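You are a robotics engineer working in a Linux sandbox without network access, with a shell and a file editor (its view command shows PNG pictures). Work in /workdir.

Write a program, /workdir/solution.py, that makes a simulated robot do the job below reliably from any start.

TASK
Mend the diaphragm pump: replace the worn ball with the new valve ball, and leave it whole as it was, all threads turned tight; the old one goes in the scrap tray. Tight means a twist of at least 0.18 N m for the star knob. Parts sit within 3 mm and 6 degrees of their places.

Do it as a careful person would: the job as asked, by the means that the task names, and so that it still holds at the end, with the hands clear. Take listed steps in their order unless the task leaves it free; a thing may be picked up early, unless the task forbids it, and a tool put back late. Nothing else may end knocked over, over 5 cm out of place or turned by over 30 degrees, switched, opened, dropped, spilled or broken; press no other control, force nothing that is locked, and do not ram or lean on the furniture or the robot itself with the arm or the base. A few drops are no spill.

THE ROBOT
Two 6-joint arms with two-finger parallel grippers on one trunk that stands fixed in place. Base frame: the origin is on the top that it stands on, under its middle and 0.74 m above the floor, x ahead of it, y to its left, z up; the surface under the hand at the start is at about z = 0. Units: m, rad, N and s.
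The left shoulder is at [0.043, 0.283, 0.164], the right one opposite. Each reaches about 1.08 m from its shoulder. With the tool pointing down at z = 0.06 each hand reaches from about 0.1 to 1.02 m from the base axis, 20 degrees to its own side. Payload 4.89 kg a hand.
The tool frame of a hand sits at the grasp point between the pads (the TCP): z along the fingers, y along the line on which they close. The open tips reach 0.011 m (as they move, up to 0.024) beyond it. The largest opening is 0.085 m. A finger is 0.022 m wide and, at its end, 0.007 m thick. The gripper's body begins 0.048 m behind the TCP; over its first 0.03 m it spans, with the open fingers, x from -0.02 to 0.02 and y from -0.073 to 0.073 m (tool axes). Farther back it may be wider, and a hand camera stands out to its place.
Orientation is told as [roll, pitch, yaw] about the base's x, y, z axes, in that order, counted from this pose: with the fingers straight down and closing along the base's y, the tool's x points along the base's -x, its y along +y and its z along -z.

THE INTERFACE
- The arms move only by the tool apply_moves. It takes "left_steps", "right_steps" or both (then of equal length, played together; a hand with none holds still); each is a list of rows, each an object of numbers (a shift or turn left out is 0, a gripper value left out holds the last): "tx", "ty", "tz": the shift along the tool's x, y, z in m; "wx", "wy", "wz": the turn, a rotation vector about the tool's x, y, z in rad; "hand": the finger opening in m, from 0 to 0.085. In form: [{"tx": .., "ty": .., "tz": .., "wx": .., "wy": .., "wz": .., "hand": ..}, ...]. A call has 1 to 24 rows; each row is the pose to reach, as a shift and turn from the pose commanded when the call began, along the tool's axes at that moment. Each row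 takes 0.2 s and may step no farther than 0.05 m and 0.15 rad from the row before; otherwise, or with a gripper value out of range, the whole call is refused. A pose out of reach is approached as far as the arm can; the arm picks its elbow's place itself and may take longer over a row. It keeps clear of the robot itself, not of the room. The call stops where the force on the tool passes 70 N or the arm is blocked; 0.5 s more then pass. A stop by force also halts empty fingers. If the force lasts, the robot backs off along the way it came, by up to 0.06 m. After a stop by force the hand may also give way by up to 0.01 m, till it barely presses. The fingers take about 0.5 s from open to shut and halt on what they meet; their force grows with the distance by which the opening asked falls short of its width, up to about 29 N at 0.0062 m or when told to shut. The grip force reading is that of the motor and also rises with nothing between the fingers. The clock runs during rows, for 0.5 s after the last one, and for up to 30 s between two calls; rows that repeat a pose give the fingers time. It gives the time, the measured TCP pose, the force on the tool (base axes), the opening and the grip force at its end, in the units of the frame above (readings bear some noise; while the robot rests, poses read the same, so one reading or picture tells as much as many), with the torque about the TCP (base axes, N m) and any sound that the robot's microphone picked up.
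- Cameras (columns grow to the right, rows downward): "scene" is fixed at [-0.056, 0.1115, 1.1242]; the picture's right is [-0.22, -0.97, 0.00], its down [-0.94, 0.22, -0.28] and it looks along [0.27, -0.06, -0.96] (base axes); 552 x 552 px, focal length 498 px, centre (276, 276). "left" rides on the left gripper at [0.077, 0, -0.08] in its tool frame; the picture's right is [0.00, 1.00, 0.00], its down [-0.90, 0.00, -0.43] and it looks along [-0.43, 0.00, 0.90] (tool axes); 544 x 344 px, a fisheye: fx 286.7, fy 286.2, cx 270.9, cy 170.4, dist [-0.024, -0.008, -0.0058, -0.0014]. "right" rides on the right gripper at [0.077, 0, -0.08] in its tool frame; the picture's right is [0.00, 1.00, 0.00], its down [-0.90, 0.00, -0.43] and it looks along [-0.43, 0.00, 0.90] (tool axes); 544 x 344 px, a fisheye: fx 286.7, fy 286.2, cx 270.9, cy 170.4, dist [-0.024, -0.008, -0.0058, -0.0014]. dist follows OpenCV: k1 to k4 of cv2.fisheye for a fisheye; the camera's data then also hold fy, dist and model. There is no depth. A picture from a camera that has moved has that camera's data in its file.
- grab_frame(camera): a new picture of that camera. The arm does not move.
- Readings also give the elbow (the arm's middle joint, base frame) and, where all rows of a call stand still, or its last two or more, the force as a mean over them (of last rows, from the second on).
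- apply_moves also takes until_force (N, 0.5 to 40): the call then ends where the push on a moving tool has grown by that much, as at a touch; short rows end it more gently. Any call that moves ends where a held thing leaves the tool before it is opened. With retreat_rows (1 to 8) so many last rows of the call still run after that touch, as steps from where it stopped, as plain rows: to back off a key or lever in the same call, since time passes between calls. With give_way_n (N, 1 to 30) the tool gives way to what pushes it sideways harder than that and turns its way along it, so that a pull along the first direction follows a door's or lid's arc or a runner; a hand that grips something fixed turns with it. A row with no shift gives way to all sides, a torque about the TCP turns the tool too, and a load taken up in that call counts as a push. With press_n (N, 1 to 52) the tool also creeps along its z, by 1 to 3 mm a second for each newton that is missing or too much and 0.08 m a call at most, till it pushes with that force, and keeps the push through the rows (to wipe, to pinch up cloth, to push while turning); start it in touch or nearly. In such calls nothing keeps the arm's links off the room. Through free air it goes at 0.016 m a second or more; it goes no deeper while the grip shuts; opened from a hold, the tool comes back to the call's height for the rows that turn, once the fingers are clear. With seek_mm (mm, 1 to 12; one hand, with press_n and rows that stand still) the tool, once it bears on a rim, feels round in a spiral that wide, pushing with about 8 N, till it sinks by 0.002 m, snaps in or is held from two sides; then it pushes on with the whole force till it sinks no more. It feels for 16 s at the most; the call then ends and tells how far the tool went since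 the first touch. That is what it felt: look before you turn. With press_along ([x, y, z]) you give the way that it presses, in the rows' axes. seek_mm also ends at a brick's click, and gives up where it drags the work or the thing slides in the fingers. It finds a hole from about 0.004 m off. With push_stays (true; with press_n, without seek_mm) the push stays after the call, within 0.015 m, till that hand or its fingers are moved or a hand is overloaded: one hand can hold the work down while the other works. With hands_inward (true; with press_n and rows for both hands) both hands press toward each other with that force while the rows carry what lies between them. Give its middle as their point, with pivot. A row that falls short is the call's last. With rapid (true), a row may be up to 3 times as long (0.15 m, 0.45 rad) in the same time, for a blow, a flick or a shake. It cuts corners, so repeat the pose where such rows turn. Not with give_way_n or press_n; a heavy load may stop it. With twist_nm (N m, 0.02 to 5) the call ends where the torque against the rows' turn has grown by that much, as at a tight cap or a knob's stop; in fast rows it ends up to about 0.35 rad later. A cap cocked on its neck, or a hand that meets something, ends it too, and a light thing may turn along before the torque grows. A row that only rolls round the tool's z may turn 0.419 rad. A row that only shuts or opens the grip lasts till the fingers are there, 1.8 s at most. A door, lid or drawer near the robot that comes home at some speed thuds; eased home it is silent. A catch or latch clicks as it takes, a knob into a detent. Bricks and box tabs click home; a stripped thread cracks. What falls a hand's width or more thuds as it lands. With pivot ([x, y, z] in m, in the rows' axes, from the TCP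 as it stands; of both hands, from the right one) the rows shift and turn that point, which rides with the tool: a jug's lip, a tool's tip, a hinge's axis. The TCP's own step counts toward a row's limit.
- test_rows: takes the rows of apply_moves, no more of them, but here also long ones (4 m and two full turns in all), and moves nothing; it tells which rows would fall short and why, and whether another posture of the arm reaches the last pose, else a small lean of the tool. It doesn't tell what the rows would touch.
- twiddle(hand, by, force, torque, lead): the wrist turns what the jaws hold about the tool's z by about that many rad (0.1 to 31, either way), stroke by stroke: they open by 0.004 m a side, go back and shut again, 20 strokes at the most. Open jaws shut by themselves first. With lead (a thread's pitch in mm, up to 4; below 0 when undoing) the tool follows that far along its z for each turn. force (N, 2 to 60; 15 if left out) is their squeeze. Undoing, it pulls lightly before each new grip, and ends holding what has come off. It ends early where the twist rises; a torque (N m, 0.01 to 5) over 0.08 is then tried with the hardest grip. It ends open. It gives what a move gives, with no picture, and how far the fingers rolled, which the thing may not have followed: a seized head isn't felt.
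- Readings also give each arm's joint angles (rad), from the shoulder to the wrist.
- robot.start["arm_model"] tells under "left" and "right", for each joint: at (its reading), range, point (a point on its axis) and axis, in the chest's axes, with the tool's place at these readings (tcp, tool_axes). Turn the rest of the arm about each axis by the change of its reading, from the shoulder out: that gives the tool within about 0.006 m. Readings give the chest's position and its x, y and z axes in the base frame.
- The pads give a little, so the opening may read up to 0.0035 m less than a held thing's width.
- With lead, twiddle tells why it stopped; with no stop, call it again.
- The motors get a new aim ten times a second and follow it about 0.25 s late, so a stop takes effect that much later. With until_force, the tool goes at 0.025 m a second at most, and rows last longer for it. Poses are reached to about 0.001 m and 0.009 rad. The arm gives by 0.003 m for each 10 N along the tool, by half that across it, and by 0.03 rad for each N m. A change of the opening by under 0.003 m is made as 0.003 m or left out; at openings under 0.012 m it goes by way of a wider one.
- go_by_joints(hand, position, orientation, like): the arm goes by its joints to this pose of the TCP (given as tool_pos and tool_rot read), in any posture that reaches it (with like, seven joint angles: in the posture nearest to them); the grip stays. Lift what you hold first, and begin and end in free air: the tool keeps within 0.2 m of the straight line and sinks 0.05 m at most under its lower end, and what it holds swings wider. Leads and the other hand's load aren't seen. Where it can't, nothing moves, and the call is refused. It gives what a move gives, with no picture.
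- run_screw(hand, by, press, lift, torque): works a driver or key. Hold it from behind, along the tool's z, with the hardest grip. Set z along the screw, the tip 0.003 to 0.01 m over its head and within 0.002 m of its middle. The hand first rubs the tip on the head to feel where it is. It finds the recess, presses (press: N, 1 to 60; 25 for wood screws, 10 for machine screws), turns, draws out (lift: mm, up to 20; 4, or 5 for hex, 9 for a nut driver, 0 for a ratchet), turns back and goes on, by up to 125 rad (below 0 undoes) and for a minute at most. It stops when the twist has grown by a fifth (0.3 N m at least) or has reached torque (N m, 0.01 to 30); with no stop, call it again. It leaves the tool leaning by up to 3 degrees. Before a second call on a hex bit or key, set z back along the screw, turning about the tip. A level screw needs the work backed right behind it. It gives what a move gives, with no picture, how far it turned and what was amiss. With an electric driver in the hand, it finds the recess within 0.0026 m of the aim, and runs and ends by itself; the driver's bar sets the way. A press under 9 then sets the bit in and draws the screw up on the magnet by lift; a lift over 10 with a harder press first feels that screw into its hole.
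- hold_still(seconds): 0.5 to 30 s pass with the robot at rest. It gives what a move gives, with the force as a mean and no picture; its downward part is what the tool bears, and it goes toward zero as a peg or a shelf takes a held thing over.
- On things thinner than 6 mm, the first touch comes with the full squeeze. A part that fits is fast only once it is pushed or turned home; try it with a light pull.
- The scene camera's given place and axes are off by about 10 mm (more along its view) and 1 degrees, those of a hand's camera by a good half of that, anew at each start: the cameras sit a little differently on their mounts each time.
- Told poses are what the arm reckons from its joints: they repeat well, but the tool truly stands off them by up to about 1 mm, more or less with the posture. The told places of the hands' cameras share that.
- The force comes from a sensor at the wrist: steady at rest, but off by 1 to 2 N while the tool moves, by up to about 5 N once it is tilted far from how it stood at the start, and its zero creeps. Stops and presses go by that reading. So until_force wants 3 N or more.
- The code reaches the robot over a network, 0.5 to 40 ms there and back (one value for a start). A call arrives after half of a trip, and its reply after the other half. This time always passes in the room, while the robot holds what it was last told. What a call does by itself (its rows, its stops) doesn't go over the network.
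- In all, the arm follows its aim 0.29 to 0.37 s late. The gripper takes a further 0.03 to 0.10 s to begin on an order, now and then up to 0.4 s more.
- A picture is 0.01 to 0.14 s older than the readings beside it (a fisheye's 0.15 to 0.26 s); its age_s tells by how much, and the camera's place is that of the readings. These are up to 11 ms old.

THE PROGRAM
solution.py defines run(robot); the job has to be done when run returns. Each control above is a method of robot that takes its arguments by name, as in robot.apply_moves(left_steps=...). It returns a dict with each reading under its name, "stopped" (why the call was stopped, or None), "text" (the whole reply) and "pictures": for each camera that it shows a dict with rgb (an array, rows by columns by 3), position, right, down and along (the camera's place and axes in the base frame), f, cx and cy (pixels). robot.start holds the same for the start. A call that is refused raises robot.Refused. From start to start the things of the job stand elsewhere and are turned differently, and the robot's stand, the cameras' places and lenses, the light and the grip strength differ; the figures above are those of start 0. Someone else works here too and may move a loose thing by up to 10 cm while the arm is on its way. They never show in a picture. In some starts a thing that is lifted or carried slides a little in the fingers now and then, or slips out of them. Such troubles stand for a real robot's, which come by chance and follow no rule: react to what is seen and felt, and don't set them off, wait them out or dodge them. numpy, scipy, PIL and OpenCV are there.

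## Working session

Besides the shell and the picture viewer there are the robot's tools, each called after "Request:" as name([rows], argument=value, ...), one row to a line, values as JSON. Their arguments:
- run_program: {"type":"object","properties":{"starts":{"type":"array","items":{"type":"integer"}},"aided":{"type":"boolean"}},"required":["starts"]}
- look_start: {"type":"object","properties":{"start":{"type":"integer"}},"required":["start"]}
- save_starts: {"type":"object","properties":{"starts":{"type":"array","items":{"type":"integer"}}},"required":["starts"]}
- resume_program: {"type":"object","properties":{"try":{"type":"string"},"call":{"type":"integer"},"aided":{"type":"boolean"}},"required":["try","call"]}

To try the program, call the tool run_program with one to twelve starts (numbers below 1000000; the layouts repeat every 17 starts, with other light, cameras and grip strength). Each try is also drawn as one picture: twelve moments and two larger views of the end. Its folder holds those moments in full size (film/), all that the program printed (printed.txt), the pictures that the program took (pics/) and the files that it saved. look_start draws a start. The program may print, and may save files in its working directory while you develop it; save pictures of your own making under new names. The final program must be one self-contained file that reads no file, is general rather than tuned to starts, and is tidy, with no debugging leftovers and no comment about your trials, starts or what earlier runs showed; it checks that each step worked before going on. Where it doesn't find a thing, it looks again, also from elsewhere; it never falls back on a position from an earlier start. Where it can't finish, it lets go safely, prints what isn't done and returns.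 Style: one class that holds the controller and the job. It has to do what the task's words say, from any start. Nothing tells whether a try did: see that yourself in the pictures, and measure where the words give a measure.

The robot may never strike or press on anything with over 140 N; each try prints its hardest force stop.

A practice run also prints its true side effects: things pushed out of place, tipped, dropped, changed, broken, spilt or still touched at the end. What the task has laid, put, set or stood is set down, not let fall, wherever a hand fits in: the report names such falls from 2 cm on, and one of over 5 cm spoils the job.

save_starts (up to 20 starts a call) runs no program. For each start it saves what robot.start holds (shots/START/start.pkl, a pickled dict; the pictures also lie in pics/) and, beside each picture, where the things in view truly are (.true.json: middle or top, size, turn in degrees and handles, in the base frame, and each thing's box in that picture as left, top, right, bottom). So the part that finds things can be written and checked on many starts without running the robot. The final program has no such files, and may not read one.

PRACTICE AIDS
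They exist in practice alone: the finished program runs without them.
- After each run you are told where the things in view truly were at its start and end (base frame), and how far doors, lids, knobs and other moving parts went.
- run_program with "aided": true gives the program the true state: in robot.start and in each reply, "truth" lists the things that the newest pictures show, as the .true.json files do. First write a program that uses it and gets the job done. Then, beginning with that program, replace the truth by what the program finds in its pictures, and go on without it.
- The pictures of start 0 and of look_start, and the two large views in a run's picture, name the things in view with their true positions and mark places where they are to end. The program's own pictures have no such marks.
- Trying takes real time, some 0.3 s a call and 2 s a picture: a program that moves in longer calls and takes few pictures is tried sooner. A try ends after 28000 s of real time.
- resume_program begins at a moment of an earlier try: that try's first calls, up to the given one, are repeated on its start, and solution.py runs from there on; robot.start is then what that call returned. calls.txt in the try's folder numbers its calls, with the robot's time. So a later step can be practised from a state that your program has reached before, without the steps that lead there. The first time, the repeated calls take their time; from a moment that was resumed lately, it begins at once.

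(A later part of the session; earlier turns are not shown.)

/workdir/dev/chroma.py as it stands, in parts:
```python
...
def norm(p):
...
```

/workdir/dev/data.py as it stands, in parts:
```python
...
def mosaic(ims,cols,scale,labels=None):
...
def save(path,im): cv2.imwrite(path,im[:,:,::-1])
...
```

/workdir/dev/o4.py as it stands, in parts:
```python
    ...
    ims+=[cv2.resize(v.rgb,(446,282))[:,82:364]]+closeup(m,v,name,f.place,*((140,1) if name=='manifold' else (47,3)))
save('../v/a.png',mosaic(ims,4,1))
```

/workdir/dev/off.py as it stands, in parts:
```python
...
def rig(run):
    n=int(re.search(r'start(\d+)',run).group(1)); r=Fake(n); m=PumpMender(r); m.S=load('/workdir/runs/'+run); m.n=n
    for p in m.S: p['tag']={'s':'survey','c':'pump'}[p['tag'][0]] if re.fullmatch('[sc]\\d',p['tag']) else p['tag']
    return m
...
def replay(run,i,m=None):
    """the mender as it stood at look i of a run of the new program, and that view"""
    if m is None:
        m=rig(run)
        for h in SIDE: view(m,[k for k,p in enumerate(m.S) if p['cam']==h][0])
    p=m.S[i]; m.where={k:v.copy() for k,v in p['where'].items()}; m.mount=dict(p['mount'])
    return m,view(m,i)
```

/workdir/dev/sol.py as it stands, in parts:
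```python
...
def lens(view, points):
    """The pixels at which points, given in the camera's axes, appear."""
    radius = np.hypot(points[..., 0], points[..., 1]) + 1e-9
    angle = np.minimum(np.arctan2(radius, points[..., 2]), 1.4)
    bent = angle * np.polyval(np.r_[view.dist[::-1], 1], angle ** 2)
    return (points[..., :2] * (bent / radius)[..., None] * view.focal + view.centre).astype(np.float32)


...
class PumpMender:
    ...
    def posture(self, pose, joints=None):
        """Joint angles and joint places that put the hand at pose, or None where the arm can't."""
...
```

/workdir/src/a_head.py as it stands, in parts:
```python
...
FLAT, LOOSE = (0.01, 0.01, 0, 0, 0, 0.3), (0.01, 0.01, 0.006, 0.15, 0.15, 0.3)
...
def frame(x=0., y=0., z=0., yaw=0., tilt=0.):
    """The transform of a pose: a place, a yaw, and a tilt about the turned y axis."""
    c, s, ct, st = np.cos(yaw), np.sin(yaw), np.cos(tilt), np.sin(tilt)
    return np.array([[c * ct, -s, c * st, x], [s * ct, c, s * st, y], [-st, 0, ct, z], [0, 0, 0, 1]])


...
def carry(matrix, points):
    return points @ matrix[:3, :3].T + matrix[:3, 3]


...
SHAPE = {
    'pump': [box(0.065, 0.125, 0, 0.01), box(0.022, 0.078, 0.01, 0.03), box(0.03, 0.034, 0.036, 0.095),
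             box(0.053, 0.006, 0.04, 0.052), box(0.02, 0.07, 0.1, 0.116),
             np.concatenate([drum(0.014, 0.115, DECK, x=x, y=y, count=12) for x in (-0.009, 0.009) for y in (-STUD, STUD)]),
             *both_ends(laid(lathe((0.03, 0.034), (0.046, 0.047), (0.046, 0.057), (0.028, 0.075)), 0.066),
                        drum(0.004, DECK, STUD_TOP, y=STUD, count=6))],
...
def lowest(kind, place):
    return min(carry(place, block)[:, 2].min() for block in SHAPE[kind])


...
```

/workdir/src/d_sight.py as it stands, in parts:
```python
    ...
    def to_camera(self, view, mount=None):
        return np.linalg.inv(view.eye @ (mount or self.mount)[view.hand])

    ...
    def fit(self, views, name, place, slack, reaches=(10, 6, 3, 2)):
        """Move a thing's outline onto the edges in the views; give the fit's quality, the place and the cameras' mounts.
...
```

View /workdir/runs/017_start11/film.png

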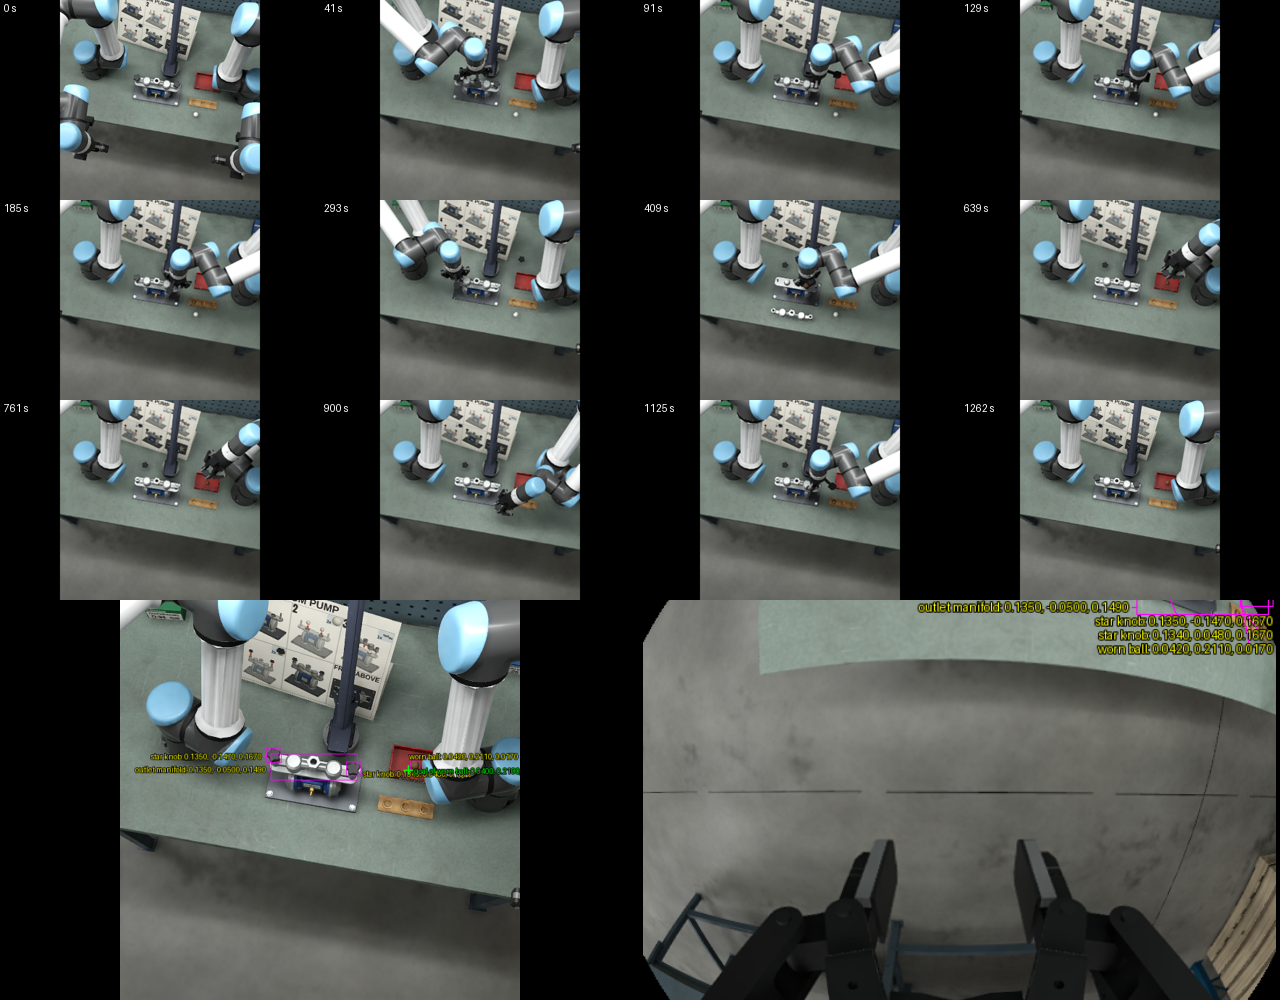

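```bash
cd /workdir/dev; cat > o7.py <<'EOF'
from off import *
m=rig('017_start11'); m.hand='left'
j,p=m.posture(np.array([0.101, 0.172, 0.307, -0.983, -0.491])); print(j,p)
m=None; ims=[]
m,_=replay('017_start1',0)
idx=[i for i,p in enumerate(m.S) if 326<p['clock']<343]
for i in idx:
    m,v=replay('017_start1',i,m); ims.append(v.rgb); print([t for t in v.p['truth'] if 'knob' in t['name']])
m,_=replay('017_start15',0)
idx=[i for i,p in enumerate(m.S) if 327<p['clock']<342]
for i in idx:
    m,v=replay('017_start15',i,m); ims.append(v.rgb)
save('../v/a.png',mosaic(ims,3,1.1))
EOF
python3 o7.py
```

```text
[ 0.6677 -1.1213  0.0002  2.3637  1.7127  1.4239 -0.28  ] [[ 0.0599  0.4201  0.164 ]
 [-0.0256  0.3118  0.164 ]
 [-0.0256  0.3118  0.164 ]
 [-0.2451  0.6516  0.3487]
 [ 0.0463  0.4219  0.4751]
 [-0.0323  0.3222  0.4751]
 [ 0.0638  0.2277  0.4323]]
[{'name': 'star knob', 'centre': [0.035, 0.126, 0.011], 'size': [0.033, 0.035, 0.022], 'yaw': 180.0, 'tilt': 0, 'foot_top_z': [0.0, 0.022]}, {'name': 'star knob', 'centre': [-0.037, -0.092, 0.017], 'size': [0.033, 0.035, 0.022], 'yaw': -17.0, 'tilt': 90, 'foot_top_z': [0.0, 0.033]}]
[{'name': 'star knob', 'centre': [0.035, 0.126, 0.011], 'size': [0.033, 0.035, 0.022], 'yaw': 180.0, 'tilt': 0, 'foot_top_z': [0.0, 0.022]}, {'name': 'star knob', 'centre': [-0.037, -0.092, 0.017], 'size': [0.033, 0.035, 0.022], 'yaw': -17.0, 'tilt': 90, 'foot_top_z': [0.0, 0.033]}]
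[{'name': 'star knob', 'centre': [0.035, 0.126, 0.011], 'size': [0.033, 0.035, 0.022], 'yaw': 180.0, 'tilt': 0, 'foot_top_z': [0.0, 0.022]}, {'name': 'star knob', 'centre': [-0.037, -0.092, 0.017], 'size': [0.033, 0.035, 0.022], 'yaw': -17.0, 'tilt': 90, 'foot_top_z': [0.0, 0.033]}]
```

View /workdir/v/a.png

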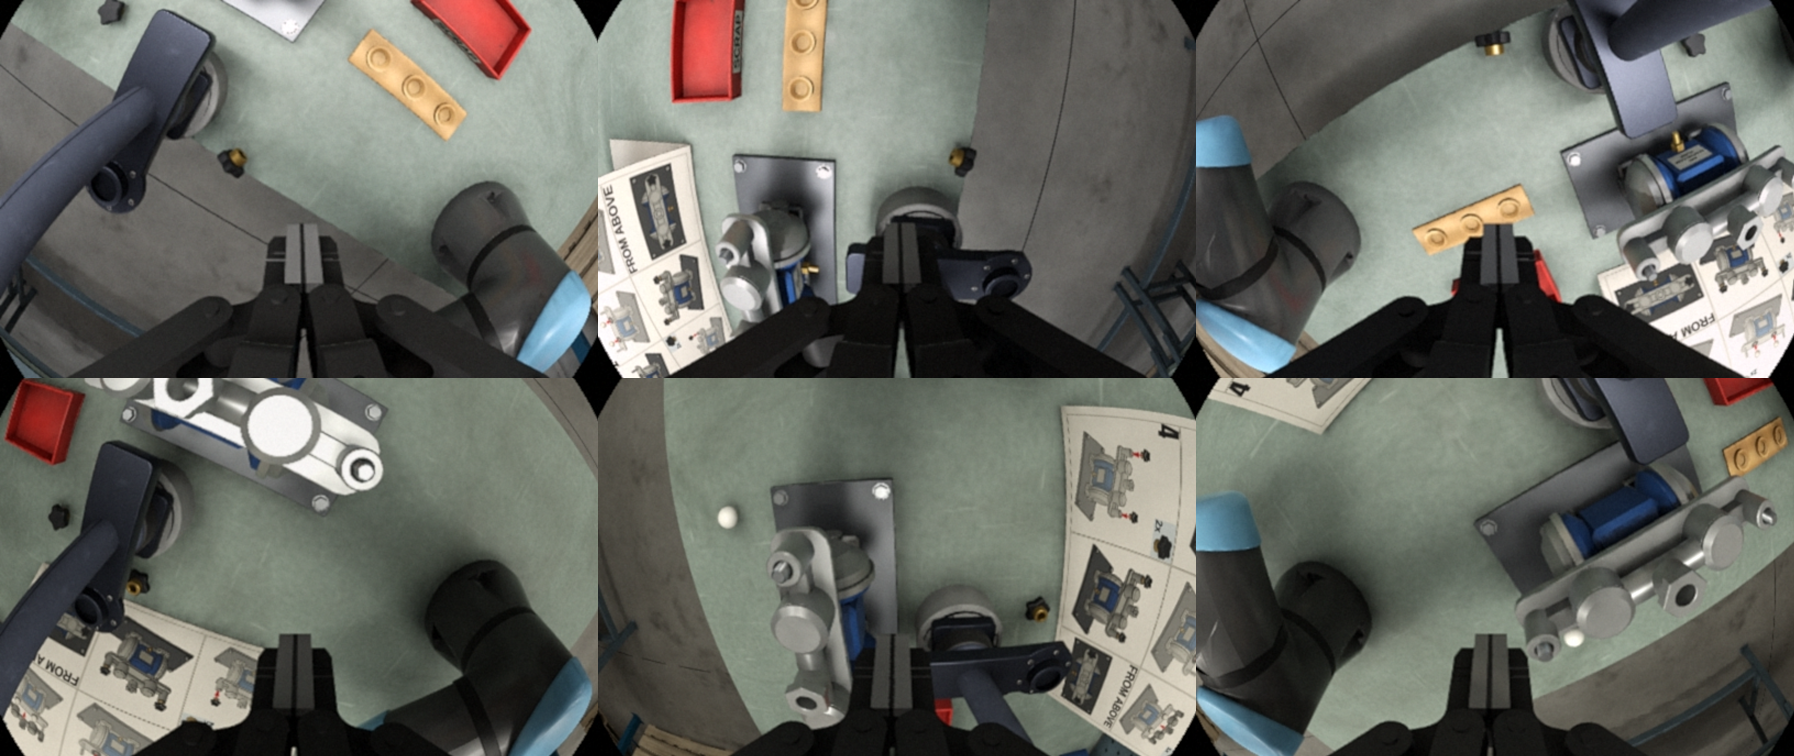

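```bash
cd /workdir/dev; cat >> off.py <<'EOF'
def zoom(m,v,centre,half,blocks,size=400,gamma=0.6):
    eye=np.linalg.inv(m.to_camera(v)); d=centre-eye[:3,3]; dist=np.linalg.norm(d); z=d/dist; x=np.cross(z,[0,0,1.]); x/=np.linalg.norm(x); y=np.cross(z,x)
    g=np.linspace(-half,half,size); X,Y=np.meshgrid(g,g); pts=centre+X[...,None]*x+Y[...,None]*y
    im=cv2.remap(v.rgb,lens(v,carry(np.linalg.inv(eye),pts)),None,cv2.INTER_CUBIC); im=(255*(im/255.)**gamma).astype(np.uint8)
    for p in blocks:
        q=(p-eye[:3,3])@np.array([x,y,z]).T; u=(q[:,:2]/q[:,2:]*dist/half+1)*(size-1)/2
        cv2.polylines(im,[(cv2.convexHull(u.astype(np.float32))*8).astype(np.int32)],True,(0,255,255),1,cv2.LINE_AA,3)
    return im
def between(run,a,b):
    m,_=replay(run,0); V=[]
    for i,p in enumerate(m.S):
        if a<p['clock']<b: m,v=replay(run,i,m); V.append(v)
    return m,V
EOF
cat > o7.py <<'EOF'
from off import *
ims=[]
m,V=between('017_start11',950,981); P=m.where['first knob']; print([t for t in V[-1].p['truth'] if 'knob' in t['name']])
f=m.fit(V,'first knob',P,LOOSE); P=f.place; print(f.quality,np.degrees(np.arccos(P[2,2])),lowest('knob',P),P)
ims+=[zoom(m,v,carry(P,np.array([0,0,0.012])),0.026,[carry(P,b) for b in SHAPE['knob']]) for v in V[:4]]
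m,V=between('017_start1',326,343)
fs=[m.fit(V,'first knob',frame(-0.037,-0.092,0.0146,np.radians(y),np.pi/2)@frame(z=-0.011),LOOSE) for y in range(0,360,30)]
f=max(fs,key=lambda f:f.quality); P=f.place; print(f.quality,np.degrees(np.arccos(P[2,2])),lowest('knob',P),P)
ims+=[zoom(m,v,carry(P,np.array([0,0,0.012])),0.026,[carry(P,b) for b in SHAPE['knob']]) for v in V]
ims+=[zoom(m,v,carry(P,np.array([0,0,0.012])),0.026,[]) for v in V[2:]]
save('../v/a.png',mosaic(ims,4,1))
EOF
python3 o7.py
```

```text
[{'name': 'star knob', 'centre': [-0.001, -0.143, 0.011], 'size': [0.033, 0.035, 0.022], 'yaw': 177.0, 'tilt': 0, 'foot_top_z': [0.0, 0.022]}, {'name': 'star knob', 'centre': [0.294, -0.096, 0.014], 'size': [0.033, 0.035, 0.022], 'yaw': 96.0, 'tilt': 56, 'foot_top_z': [-0.006, 0.034]}]
1.0 60.28651066303192 0.001197079154602881 [[-0.0481 -0.9954  0.0834  0.2939]
 [ 0.4933 -0.0963 -0.8645 -0.0866]
 [ 0.8685 -0.0004  0.4957  0.0086]
 [ 0.      0.      0.      1.    ]]
0.6167367 90.55366235716679 0.0005956648082416222 [[-0.0003 -0.3304 -0.9438 -0.0259]
 [-0.0301 -0.9434  0.3303 -0.0961]
 [-0.9995  0.0285 -0.0097  0.0178]
 [ 0.      0.      0.      1.    ]]
```

View /workdir/v/a.png

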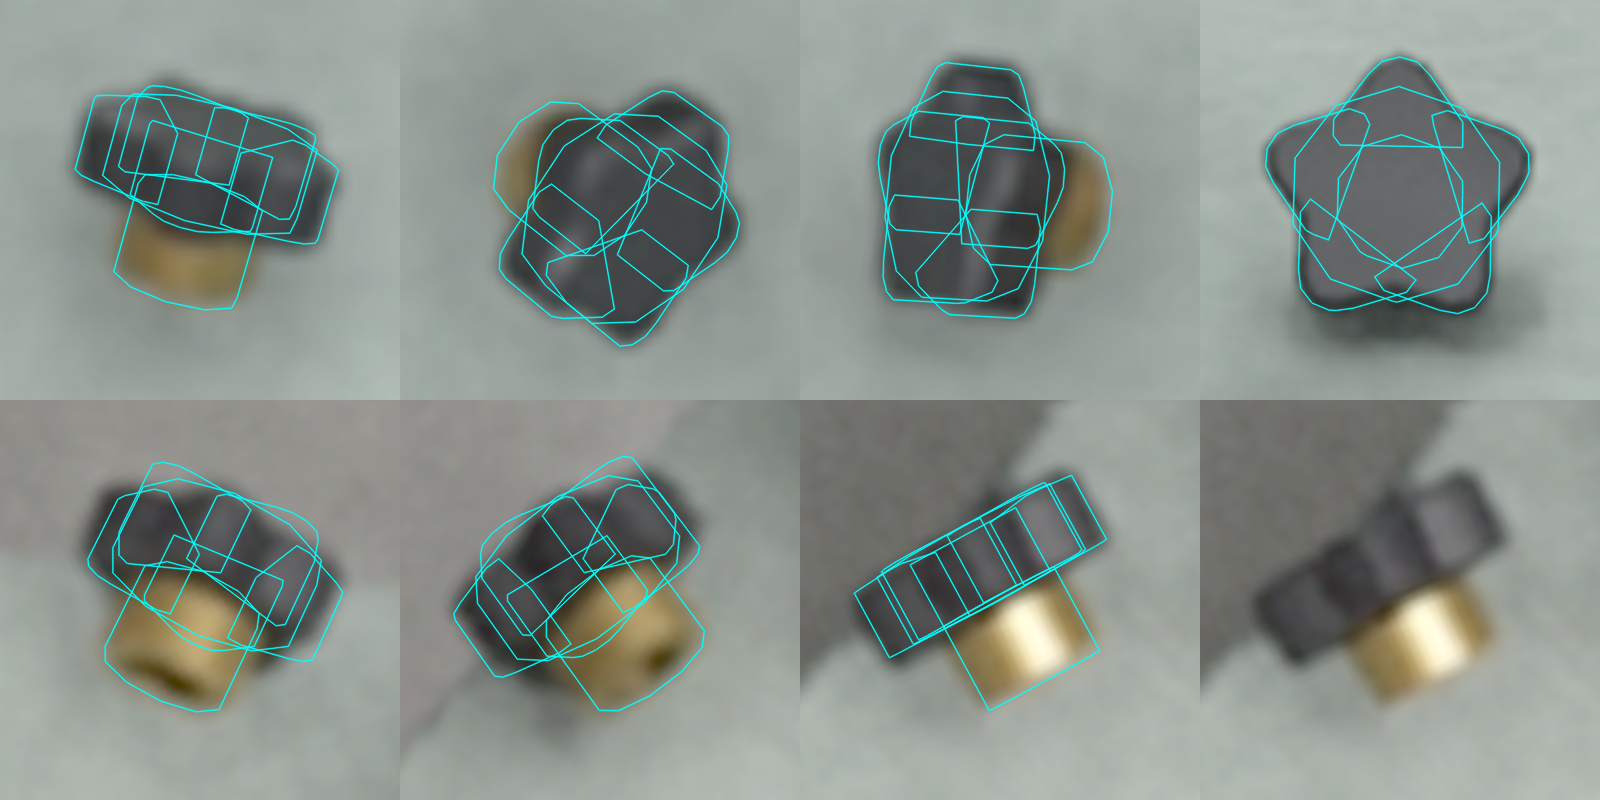

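```bash
cd /workdir; ls; ls dev src runs 2>/dev/null | head -80; wc -l src/*; cat src/a_head.py src/b_vision.py
```

```text
dev
pics
runs
shots
solution.py
src
src_v1
start0
v
dev:
base.py
cal.pkl
cam.py
chroma.py
core0.py
data.py
e1.py
e10.py
e2.py
e3.py
e4.py
e5.py
e6.py
e7.py
e8.py
e9.py
ev.sh
fake.py
lg.sh
mk.sh
mos.py
o1.py
o2.py
o3.py
o4.py
o5.py
o6.py
o7.py
off.py
pr.sh
shapes0.py
sol.py
t1.py
t2.py
t3.py
t4.py
t5.py
t6.py

runs:
002_start0
003_start0
004_start0
005_start0
006_start0
007_start0
008_start0
009_start0
010_start0
010_start2
011_start1
011_start11
011_start12
011_start15
011_start16
011_start3
011_start4
011_start5
011_start6
011_start8
012_start1
012_start3
013_start3
014_start1
014_start3
014_start4
014_start6
015_start1
015_start3
015_start4
015_start6
016_start0
016_start3
017_start1
017_start11
017_start12
017_start13
017_start15
017_start2
  214 src/a_head.py
   88 src/b_vision.py
  295 src/c_motion.py
  259 src/d_sight.py
  331 src/e_job.py
   86 src/x_aid.py
 1273 total
"""Mend the diaphragm pump: open it, swap the worn ball for the new one, close it and tighten it.

Parts are found by fitting their outlines to the hand cameras' pictures, which are first calibrated on the pump.
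Hand poses are (x, y, z, yaw, tilt); places of things are 4 x 4 transforms in the base frame.
"""
import contextlib
import itertools
from types import SimpleNamespace

import cv2
import numpy as np
from scipy.spatial import ConvexHull

SIDE = {'left': 1, 'right': -1}
FLIP = np.diag([-1., 1., -1., 1.])      # hand frame (z up the wrist, camera at -x) <-> tool frame
TURN = 2 * np.pi
NOTCH = TURN / 10                       # the jaws meet a five-lobed knob alike every 36 degrees
TILTS = np.radians([-45, 55])           # how far the hand can lean close to the bench
HOVER = 0.06                            # how far the hand stands back from a part to look at it
TIGHT = 0.3                             # N m; the task asks for 0.18 at least
CELL, MAP = 0.003, 481                  # maps of the bench: the side of a cell, and the cells to a side

# How far a guess may be off, in m along and rad about the axes.
FLAT, LOOSE = (0.01, 0.01, 0, 0, 0, 0.3), (0.01, 0.01, 0.006, 0.15, 0.15, 0.3)
ON_STUD, MOUNT_SLACK = (0.0005, 0.0005, 0.003, 0, 0, 0.3), (0.006, 0.006, 0.006, 0.012, 0.012, 0.012)

# The pump's frame lies on the bench under its middle, with y along its length.
DECK, SLEEVE_TOP, STUD_TOP, SEAT_LEVEL = 0.122, 0.156, 0.165, 0.133
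STUD, SEAT, PITCH, BALL = 0.098, 0.05, 0.0015, 0.0125
TRAY_FLOOR = 0.004

KIND = {'pump': 'pump', 'manifold': 'manifold', 'first knob': 'knob', 'second knob': 'knob',
        'new ball': 'ball', 'worn ball': 'ball', 'sound ball': 'ball', 'tray': 'tray', 'rest': 'rest',
        'leaflet': 'leaflet', 'stand': 'stand', 'room for the manifold': 'manifold'}
COLOUR = {'pump': 'solid', 'manifold': 'grey', 'first knob': 'dark', 'second knob': 'dark', 'new ball': 'white',
          'worn ball': 'brown', 'sound ball': 'white', 'tray': 'red', 'rest': 'brown', 'leaflet': 'solid'}
GOOD_FIT = {'pump': 0.6, 'manifold': 0.45, 'knob': 0.5, 'ball': 0.7, 'tray': 0.5, 'rest': 0.5, 'leaflet': 0.5}
KNOBS = {'first knob': 1, 'second knob': -1}


# -------------------------------------------------------------------- geometry

def rigid(shift=(0, 0, 0), turn=(0, 0, 0)):
    """The transform of a shift and a rotation vector."""
    matrix = np.eye(4)
    matrix[:3, :3] = cv2.Rodrigues(np.array(turn, float))[0]
    matrix[:3, 3] = shift
    return matrix


def frame(x=0., y=0., z=0., yaw=0., tilt=0.):
    """The transform of a pose: a place, a yaw, and a tilt about the turned y axis."""
    c, s, ct, st = np.cos(yaw), np.sin(yaw), np.cos(tilt), np.sin(tilt)
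    return np.array([[c * ct, -s, c * st, x], [s * ct, c, s * st, y], [-st, 0, ct, z], [0, 0, 0, 1]])


def pose_of(matrix, yaw_near=0.):
    """The inverse of frame(), with the yaw counted so that it lies within half a turn of yaw_near."""
    yaw = np.arctan2(-matrix[0, 1], matrix[1, 1])
    yaw += TURN * np.round((yaw_near - yaw) / TURN)
    return np.r_[matrix[:3, 3], yaw, np.arctan2(-matrix[2, 0], matrix[2, 2])]


def turn_of(matrix):
    """The rotation vector of a transform."""
    return cv2.Rodrigues(np.ascontiguousarray(matrix[:3, :3]))[0].ravel()


def carry(matrix, points):
    return points @ matrix[:3, :3].T + matrix[:3, 3]


def apart(one, other):
    """The distance between two places."""
    return np.linalg.norm(one[:3, 3] - other[:3, 3])


def upright(place):
    return place[2, 2] > 0.98


def backed(pose, distance):
    """The pose drawn back along the fingers."""
    return np.r_[carry(frame(*pose), np.array([0, 0, distance])), pose[3:]]


def line(start, goal, step, turn=0.12):
    """Evenly spaced poses from start (left out) to goal."""
    change = goal - start
    count = int(np.ceil(max(np.linalg.norm(change[:3]) / step, np.linalg.norm(change[3:]) / turn) - 1e-6))
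    return [start + change * (i + 1) / count for i in range(count)]


def ring(radius, z, count=16, x=0., y=0., phase=0.):
    angle = phase + np.arange(count) * TURN / count
    return np.c_[x + radius * np.cos(angle), y + radius * np.sin(angle), np.full(count, z)]


def lathe(*profile, **ring_options):
    """The corners of a round block with this profile of (radius, z)."""
    return np.concatenate([ring(radius, z, **ring_options) for radius, z in profile])


def drum(radius, low, high, **ring_options):
    return lathe((radius, low), (radius, high), **ring_options)


def box(half_x, half_y, low, high, x=0., y=0.):
    return np.array([[x + i * half_x, y + j * half_y, z] for i in (-1, 1) for j in (-1, 1) for z in (low, high)])


def laid(points, z):
    """A round block laid down with its axis along y at the height z."""
    return points[:, [0, 2, 1]] + [0, 0, z]


def both_ends(*blocks):
    return [block * [1, end, 1] for block in blocks for end in (-1, 1)]


# Each kind of thing as convex blocks in its own frame: y runs along it, and but for a ball it stands on z = 0.
SHAPE = {
    'pump': [box(0.065, 0.125, 0, 0.01), box(0.022, 0.078, 0.01, 0.03), box(0.03, 0.034, 0.036, 0.095),
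             box(0.053, 0.006, 0.04, 0.052), box(0.02, 0.07, 0.1, 0.116),
             np.concatenate([drum(0.014, 0.115, DECK, x=x, y=y, count=12) for x in (-0.009, 0.009) for y in (-STUD, STUD)]),
             *both_ends(laid(lathe((0.03, 0.034), (0.046, 0.047), (0.046, 0.057), (0.028, 0.075)), 0.066),
                        drum(0.004, DECK, STUD_TOP, y=STUD, count=6))],
    'manifold': [drum(0.0173, 0.042, 0.054, count=6, phase=TURN / 12), drum(0.012, 0.025, 0.042, count=12),
                 laid(drum(0.01, -SEAT, SEAT, count=12), 0.024),
                 *both_ends(drum(0.012, 0, 0.034, y=STUD), box(0.0074, 0.015, 0, 0.032, y=0.078),
                            lathe((0.0212, 0), (0.0212, 0.031), (0.0185, 0.035), y=SEAT))],
    'knob': [drum(0.0085, 0, 0.0124, count=10), drum(0.0133, 0.0124, 0.022, count=10),
             *[carry(frame(yaw=2 * k * NOTCH), np.r_[drum(0.0044, 0.0124, 0.022, x=0.0126, count=12),
                                                     box(0.001, 0.008, 0.0124, 0.022, x=0.008)]) for k in range(5)]],
    'ball': [lathe(*[(1.01 * BALL * np.cos(a), 1.01 * BALL * np.sin(a)) for a in np.linspace(-1.5, 1.5, 11)], count=20)],
    'tray': [box(0.045, 0.065, 0, TRAY_FLOOR), *both_ends(box(0.045, 0.0025, 0, 0.028, y=0.0625)),
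             box(0.0025, 0.065, 0, 0.028, x=0.0425), box(0.0025, 0.065, 0, 0.028, x=-0.0425)],
    'rest': [box(0.022, 0.075, 0, 0.012)],
    'leaflet': [box(0.0965, 0.21, 0, 0.003),
                np.r_[box(0.002, 0.21, 0, 0.001, x=-0.0945), box(0.002, 0.21, 0.264, 0.265, x=0.045)],
                np.r_[box(0.09, 0.14, 0, 0.001), box(0.002, 0.14, 0.2, 0.201, x=0.015)]],
    'stand': [drum(0.052, 0, 0.09, count=12), box(0.087, 0.032, 0.08, 0.115, x=-0.015),
              np.r_[box(0.025, 0.025, 0.1, 0.101), box(0.025, 0.025, 0.6, 0.601, x=-0.17)],
              *both_ends(drum(0.08, 0, 0.12, x=0.06, y=0.42, count=8))],
}
BULK = {**SHAPE, 'knob': [drum(0.018, 0, 0.022, count=10)], 'ball': [drum(0.013, -BALL, BALL, count=8)]}
PLANES = {kind: [np.unique(np.round(ConvexHull(block).equations, 5), axis=0) for block in blocks]
          for kind, blocks in BULK.items()}

# The ways that a thing can lie on the bench, as (tilt, the yaws to try it at), in degrees.
RESTS = {'knob': [(0, (0, 24, 48)), (180, (0, 24, 48)), (-62, range(0, 360, 30))],
         'manifold': [(0, (0,)), (90, (0, 180)), (180, (0,))], 'leaflet': [(0, (0, 180))]}

# How a part is held. Its holds are frames with y along the line of the jaws, for when it stands and when it lies;
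# they come to be `depth` beyond the TCP. The jaws open to `opening` round it and read within `widths` on it.
GRIP = {
    'knob': SimpleNamespace(standing=[frame(z=0.017, yaw=2 * k * NOTCH) for k in range(5)],
                            lying=[frame(z=0.017, yaw=2 * k * NOTCH) @ frame(x=0.004) for k in range(5)],
                            depth=0.012, opening=0.047, widths=(0.029, 0.038), symmetry=10),
    'manifold': SimpleNamespace(standing=[frame(z=0.044, yaw=TURN / 4)], lying=[frame(z=0.051)],
                                depth=0.012, opening=0.048, widths=(0.026, 0.037), symmetry=2),
    'ball': SimpleNamespace(standing=[frame(yaw=k * TURN / 48) for k in range(24)], lying=[],
                            depth=0.018, opening=0.039, widths=(0.018, 0.028), symmetry=24),
}


def lowest(kind, place):
    return min(carry(place, block)[:, 2].min() for block in SHAPE[kind])


def footprint(kind, place, size):
    """A map of size x size cells, centred on the origin, that marks what lies under the thing."""
    marks = np.zeros((size, size), np.uint8)
    for block in SHAPE[kind]:
        cells = carry(place, block)[:, 1::-1] / CELL + size // 2
        cv2.fillConvexPoly(marks, cv2.convexHull(np.round(cells).astype(np.int32)), 1)
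    return marks


def fingertip(opening):
    return -np.interp(opening, [0.025, 0.05, 0.085], [0.024, 0.021, 0.011])


def finger_blocks(opening):
    half, tip = opening / 2, fingertip(opening)
    return both_ends(box(0.011, 0.004, tip, tip + 0.04, y=half + 0.004),
                     np.r_[box(0.02, 0.016, tip + 0.04, tip + 0.041, y=half + 0.017), box(0.02, 0.035, 0.07, 0.071, y=0.04)])


def hand_spheres(opening):
    """Spheres (x, y, z, radius) in the hand frame that outline the gripper and its camera."""
    half, tip = opening / 2, fingertip(opening)
    edge = np.array([[0.011, half, tip], [0.011, half + 0.007, tip], [0.011, half + 0.009, 0], [0.02, half + 0.033, 0.02],
                     [0.02, 0.07, 0.06], [0.02, 0.067, 0.08]])
    edge = np.concatenate([edge[:1]] + [np.linspace(a, b, 4)[1:] for a, b in zip(edge, edge[1:])])
    skin = np.concatenate([edge * [i, j, 1] for i in (-1, 0, 1) for j in (-1, 1)] + [ring(0.038, 0.085, 8)])
    bodies = [[0, 0, z, 0.04] for z in (0.115, 0.15, 0.19)] + [[x, 0, 0.096, 0.023] for x in (-0.08, -0.065, 0.037)]
    return np.r_[np.c_[skin, np.zeros(len(skin))], bodies]


def placed(spheres, poses):
    """The hand's spheres at all these poses."""
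    return np.concatenate([np.c_[carry(frame(*pose), spheres[:, :3]), spheres[:, 3]] for pose in poses])


def gap(spheres, obstacles):
    """The least distance between the spheres and the obstacles; -1 if a sphere dips into the bench."""
    planes, firsts = obstacles
    if (spheres[:, 2] - spheres[:, 3]).min() < -0.001:
        return -1.
    outside = np.maximum.reduceat(planes[:, :3] @ spheres[:, :3].T + planes[:, 3:], firsts)
    return (outside - spheres[:, 3]).min()


# -------------------------------------------------------------------- pictures

def ramp(values, low, high):
    return np.clip((values - low) / (high - low), 0, 1)


def tones(rgb):
    """For each pixel the logarithms of its warmth (red over blue), tint (purple over green) and lightness."""
    log = np.log(cv2.GaussianBlur(rgb.astype(np.float32), (0, 0), 0.9) + 8)
    return log @ np.array([[1, 0, -1], [0.5, -1, 0.5], [1 / 3, 1 / 3, 1 / 3]], np.float32).T


def colour_maps(tone):
    """How much each pixel shows of each colour, given its tones counted from the bench's; solid is all but bench."""
    warm, tint, light = np.moveaxis(tone, -1, 0)
    solid = np.maximum(ramp(tint, 0.008, 0.048), ramp(np.abs(warm), 0.1, 0.3))
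    bench_near = cv2.dilate(np.exp(light) * (1 - solid), np.ones((7, 7))) + 1e-3
    solid = np.maximum(solid, ramp(np.exp(light) / bench_near, 0.9, 0.2))
    red = ramp(tint, 0.2, 0.38)
    grey = solid * ramp(np.abs(warm), 0.35, 0.2) * (1 - red)
    return {'solid': solid, 'grey': grey, 'white': grey * ramp(light, -0.8, -0.25), 'red': red,
            'dark': solid * ramp(light, 0, -0.6) * (1 - red), 'brown': ramp(warm, 0.2, 0.45) * (1 - red),
            'shade': ramp(light, 0.8, -2.2)}


def lens(view, points):
    """The pixels at which points, given in the camera's axes, appear."""
    radius = np.hypot(points[..., 0], points[..., 1]) + 1e-9
    angle = np.minimum(np.arctan2(radius, points[..., 2]), 1.4)
    bent = angle * np.polyval(np.r_[view.dist[::-1], 1], angle ** 2)
    return (points[..., :2] * (bent / radius)[..., None] * view.focal + view.centre).astype(np.float32)


def sample(image, pixels):
    """The image at a table of pixels; NaN outside it."""
    return cv2.remap(image, pixels, None, cv2.INTER_LINEAR, borderValue=(np.nan,) * 4)


def mean_seen(values, axis=None):
    """The mean over what isn't NaN; 0 where all is."""
    return np.nansum(values, axis=axis) / np.maximum((~np.isnan(values)).sum(axis=axis), 1)


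def rim(block, spacing=0.01):
    """Points along the outline of a convex block, given in the camera's axes, and the outward directions there."""
    flat = block[:, :2] / np.maximum(block[:, 2:], 0.01)
    corners = block[cv2.convexHull(flat.astype(np.float32), returnPoints=False)[:, 0]]
    sides = np.roll(corners, -1, 0) - corners
    outward = np.cross(sides, corners)
    size = np.linalg.norm(outward, axis=1) + 1e-12
    run = np.r_[0, np.cumsum(size / (corners ** 2).sum(axis=1))]
    stations = np.linspace(0, run[-1], 3 + int(run[-1] / spacing), endpoint=False)
    side, share = np.divmod(np.interp(stations, run, np.arange(len(run))), 1)
    side = side.astype(int)
    return corners[side] + sides[side] * share[:, None], (outward / size[:, None])[side]


def silhouette(view, rims):
    marks = np.zeros(view.size, np.float32)
    for points, _ in rims:
        cv2.fillPoly(marks, [np.round(lens(view, points) * 8).astype(np.int32)], 1, shift=3)
    return marks


def edges(view, blocks, colour, reach):
    """Search the picture up to reach pixels across the outline of blocks that are given in the camera's axes.

    For each visible point of the outline this gives the point, its outward direction in pixels a metre, how many
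    pixels farther out the best edge lies, that edge's strength, and how solid and how coloured it is just inside.
    """
    rims = [rim(block) for block in blocks]
    points, outward = map(np.concatenate, zip(*rims))
    pixel = np.linalg.norm(points, axis=1, keepdims=True) / view.focal[0]
    middle = reach + 3
    steps = np.arange(-middle, middle + 1)
    across = lens(view, points[:, None] + (outward * pixel)[:, None] * steps[:, None])
    solid, coloured = sample(view.maps['solid'], across), sample(view.maps[colour], across)
    visible = sample(silhouette(view, rims), across[:, middle + 2:middle + 4]).max(axis=1) < 0.3
    visible &= ~np.isnan(solid[:, middle - 3:middle + 4]).any(axis=1)
    profile = np.array([solid, coloured, (solid + coloured) * 0.6])
    drop = np.nan_to_num(profile[..., :-4] + profile[..., 1:-3] - profile[..., 3:-1] - profile[..., 4:]).max(axis=0) / 2.4
    best = (drop[:, 1:-1] - 0.3 * np.abs(steps[3:-3]) / reach).argmax(axis=1) + 1
    before, peak, after = (drop[np.arange(len(best)), best + k] for k in (-1, 0, 1))
    miss = best - reach - 1 + np.clip((after - before) / np.maximum(2 * (2 * peak - before - after), 1e-3), -1, 1)
    found = points, outward / pixel, miss, peak * (peak > 0.25), solid[:, middle - 3], coloured[:, middle - 3]
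    return [values[visible] for values in found]
```

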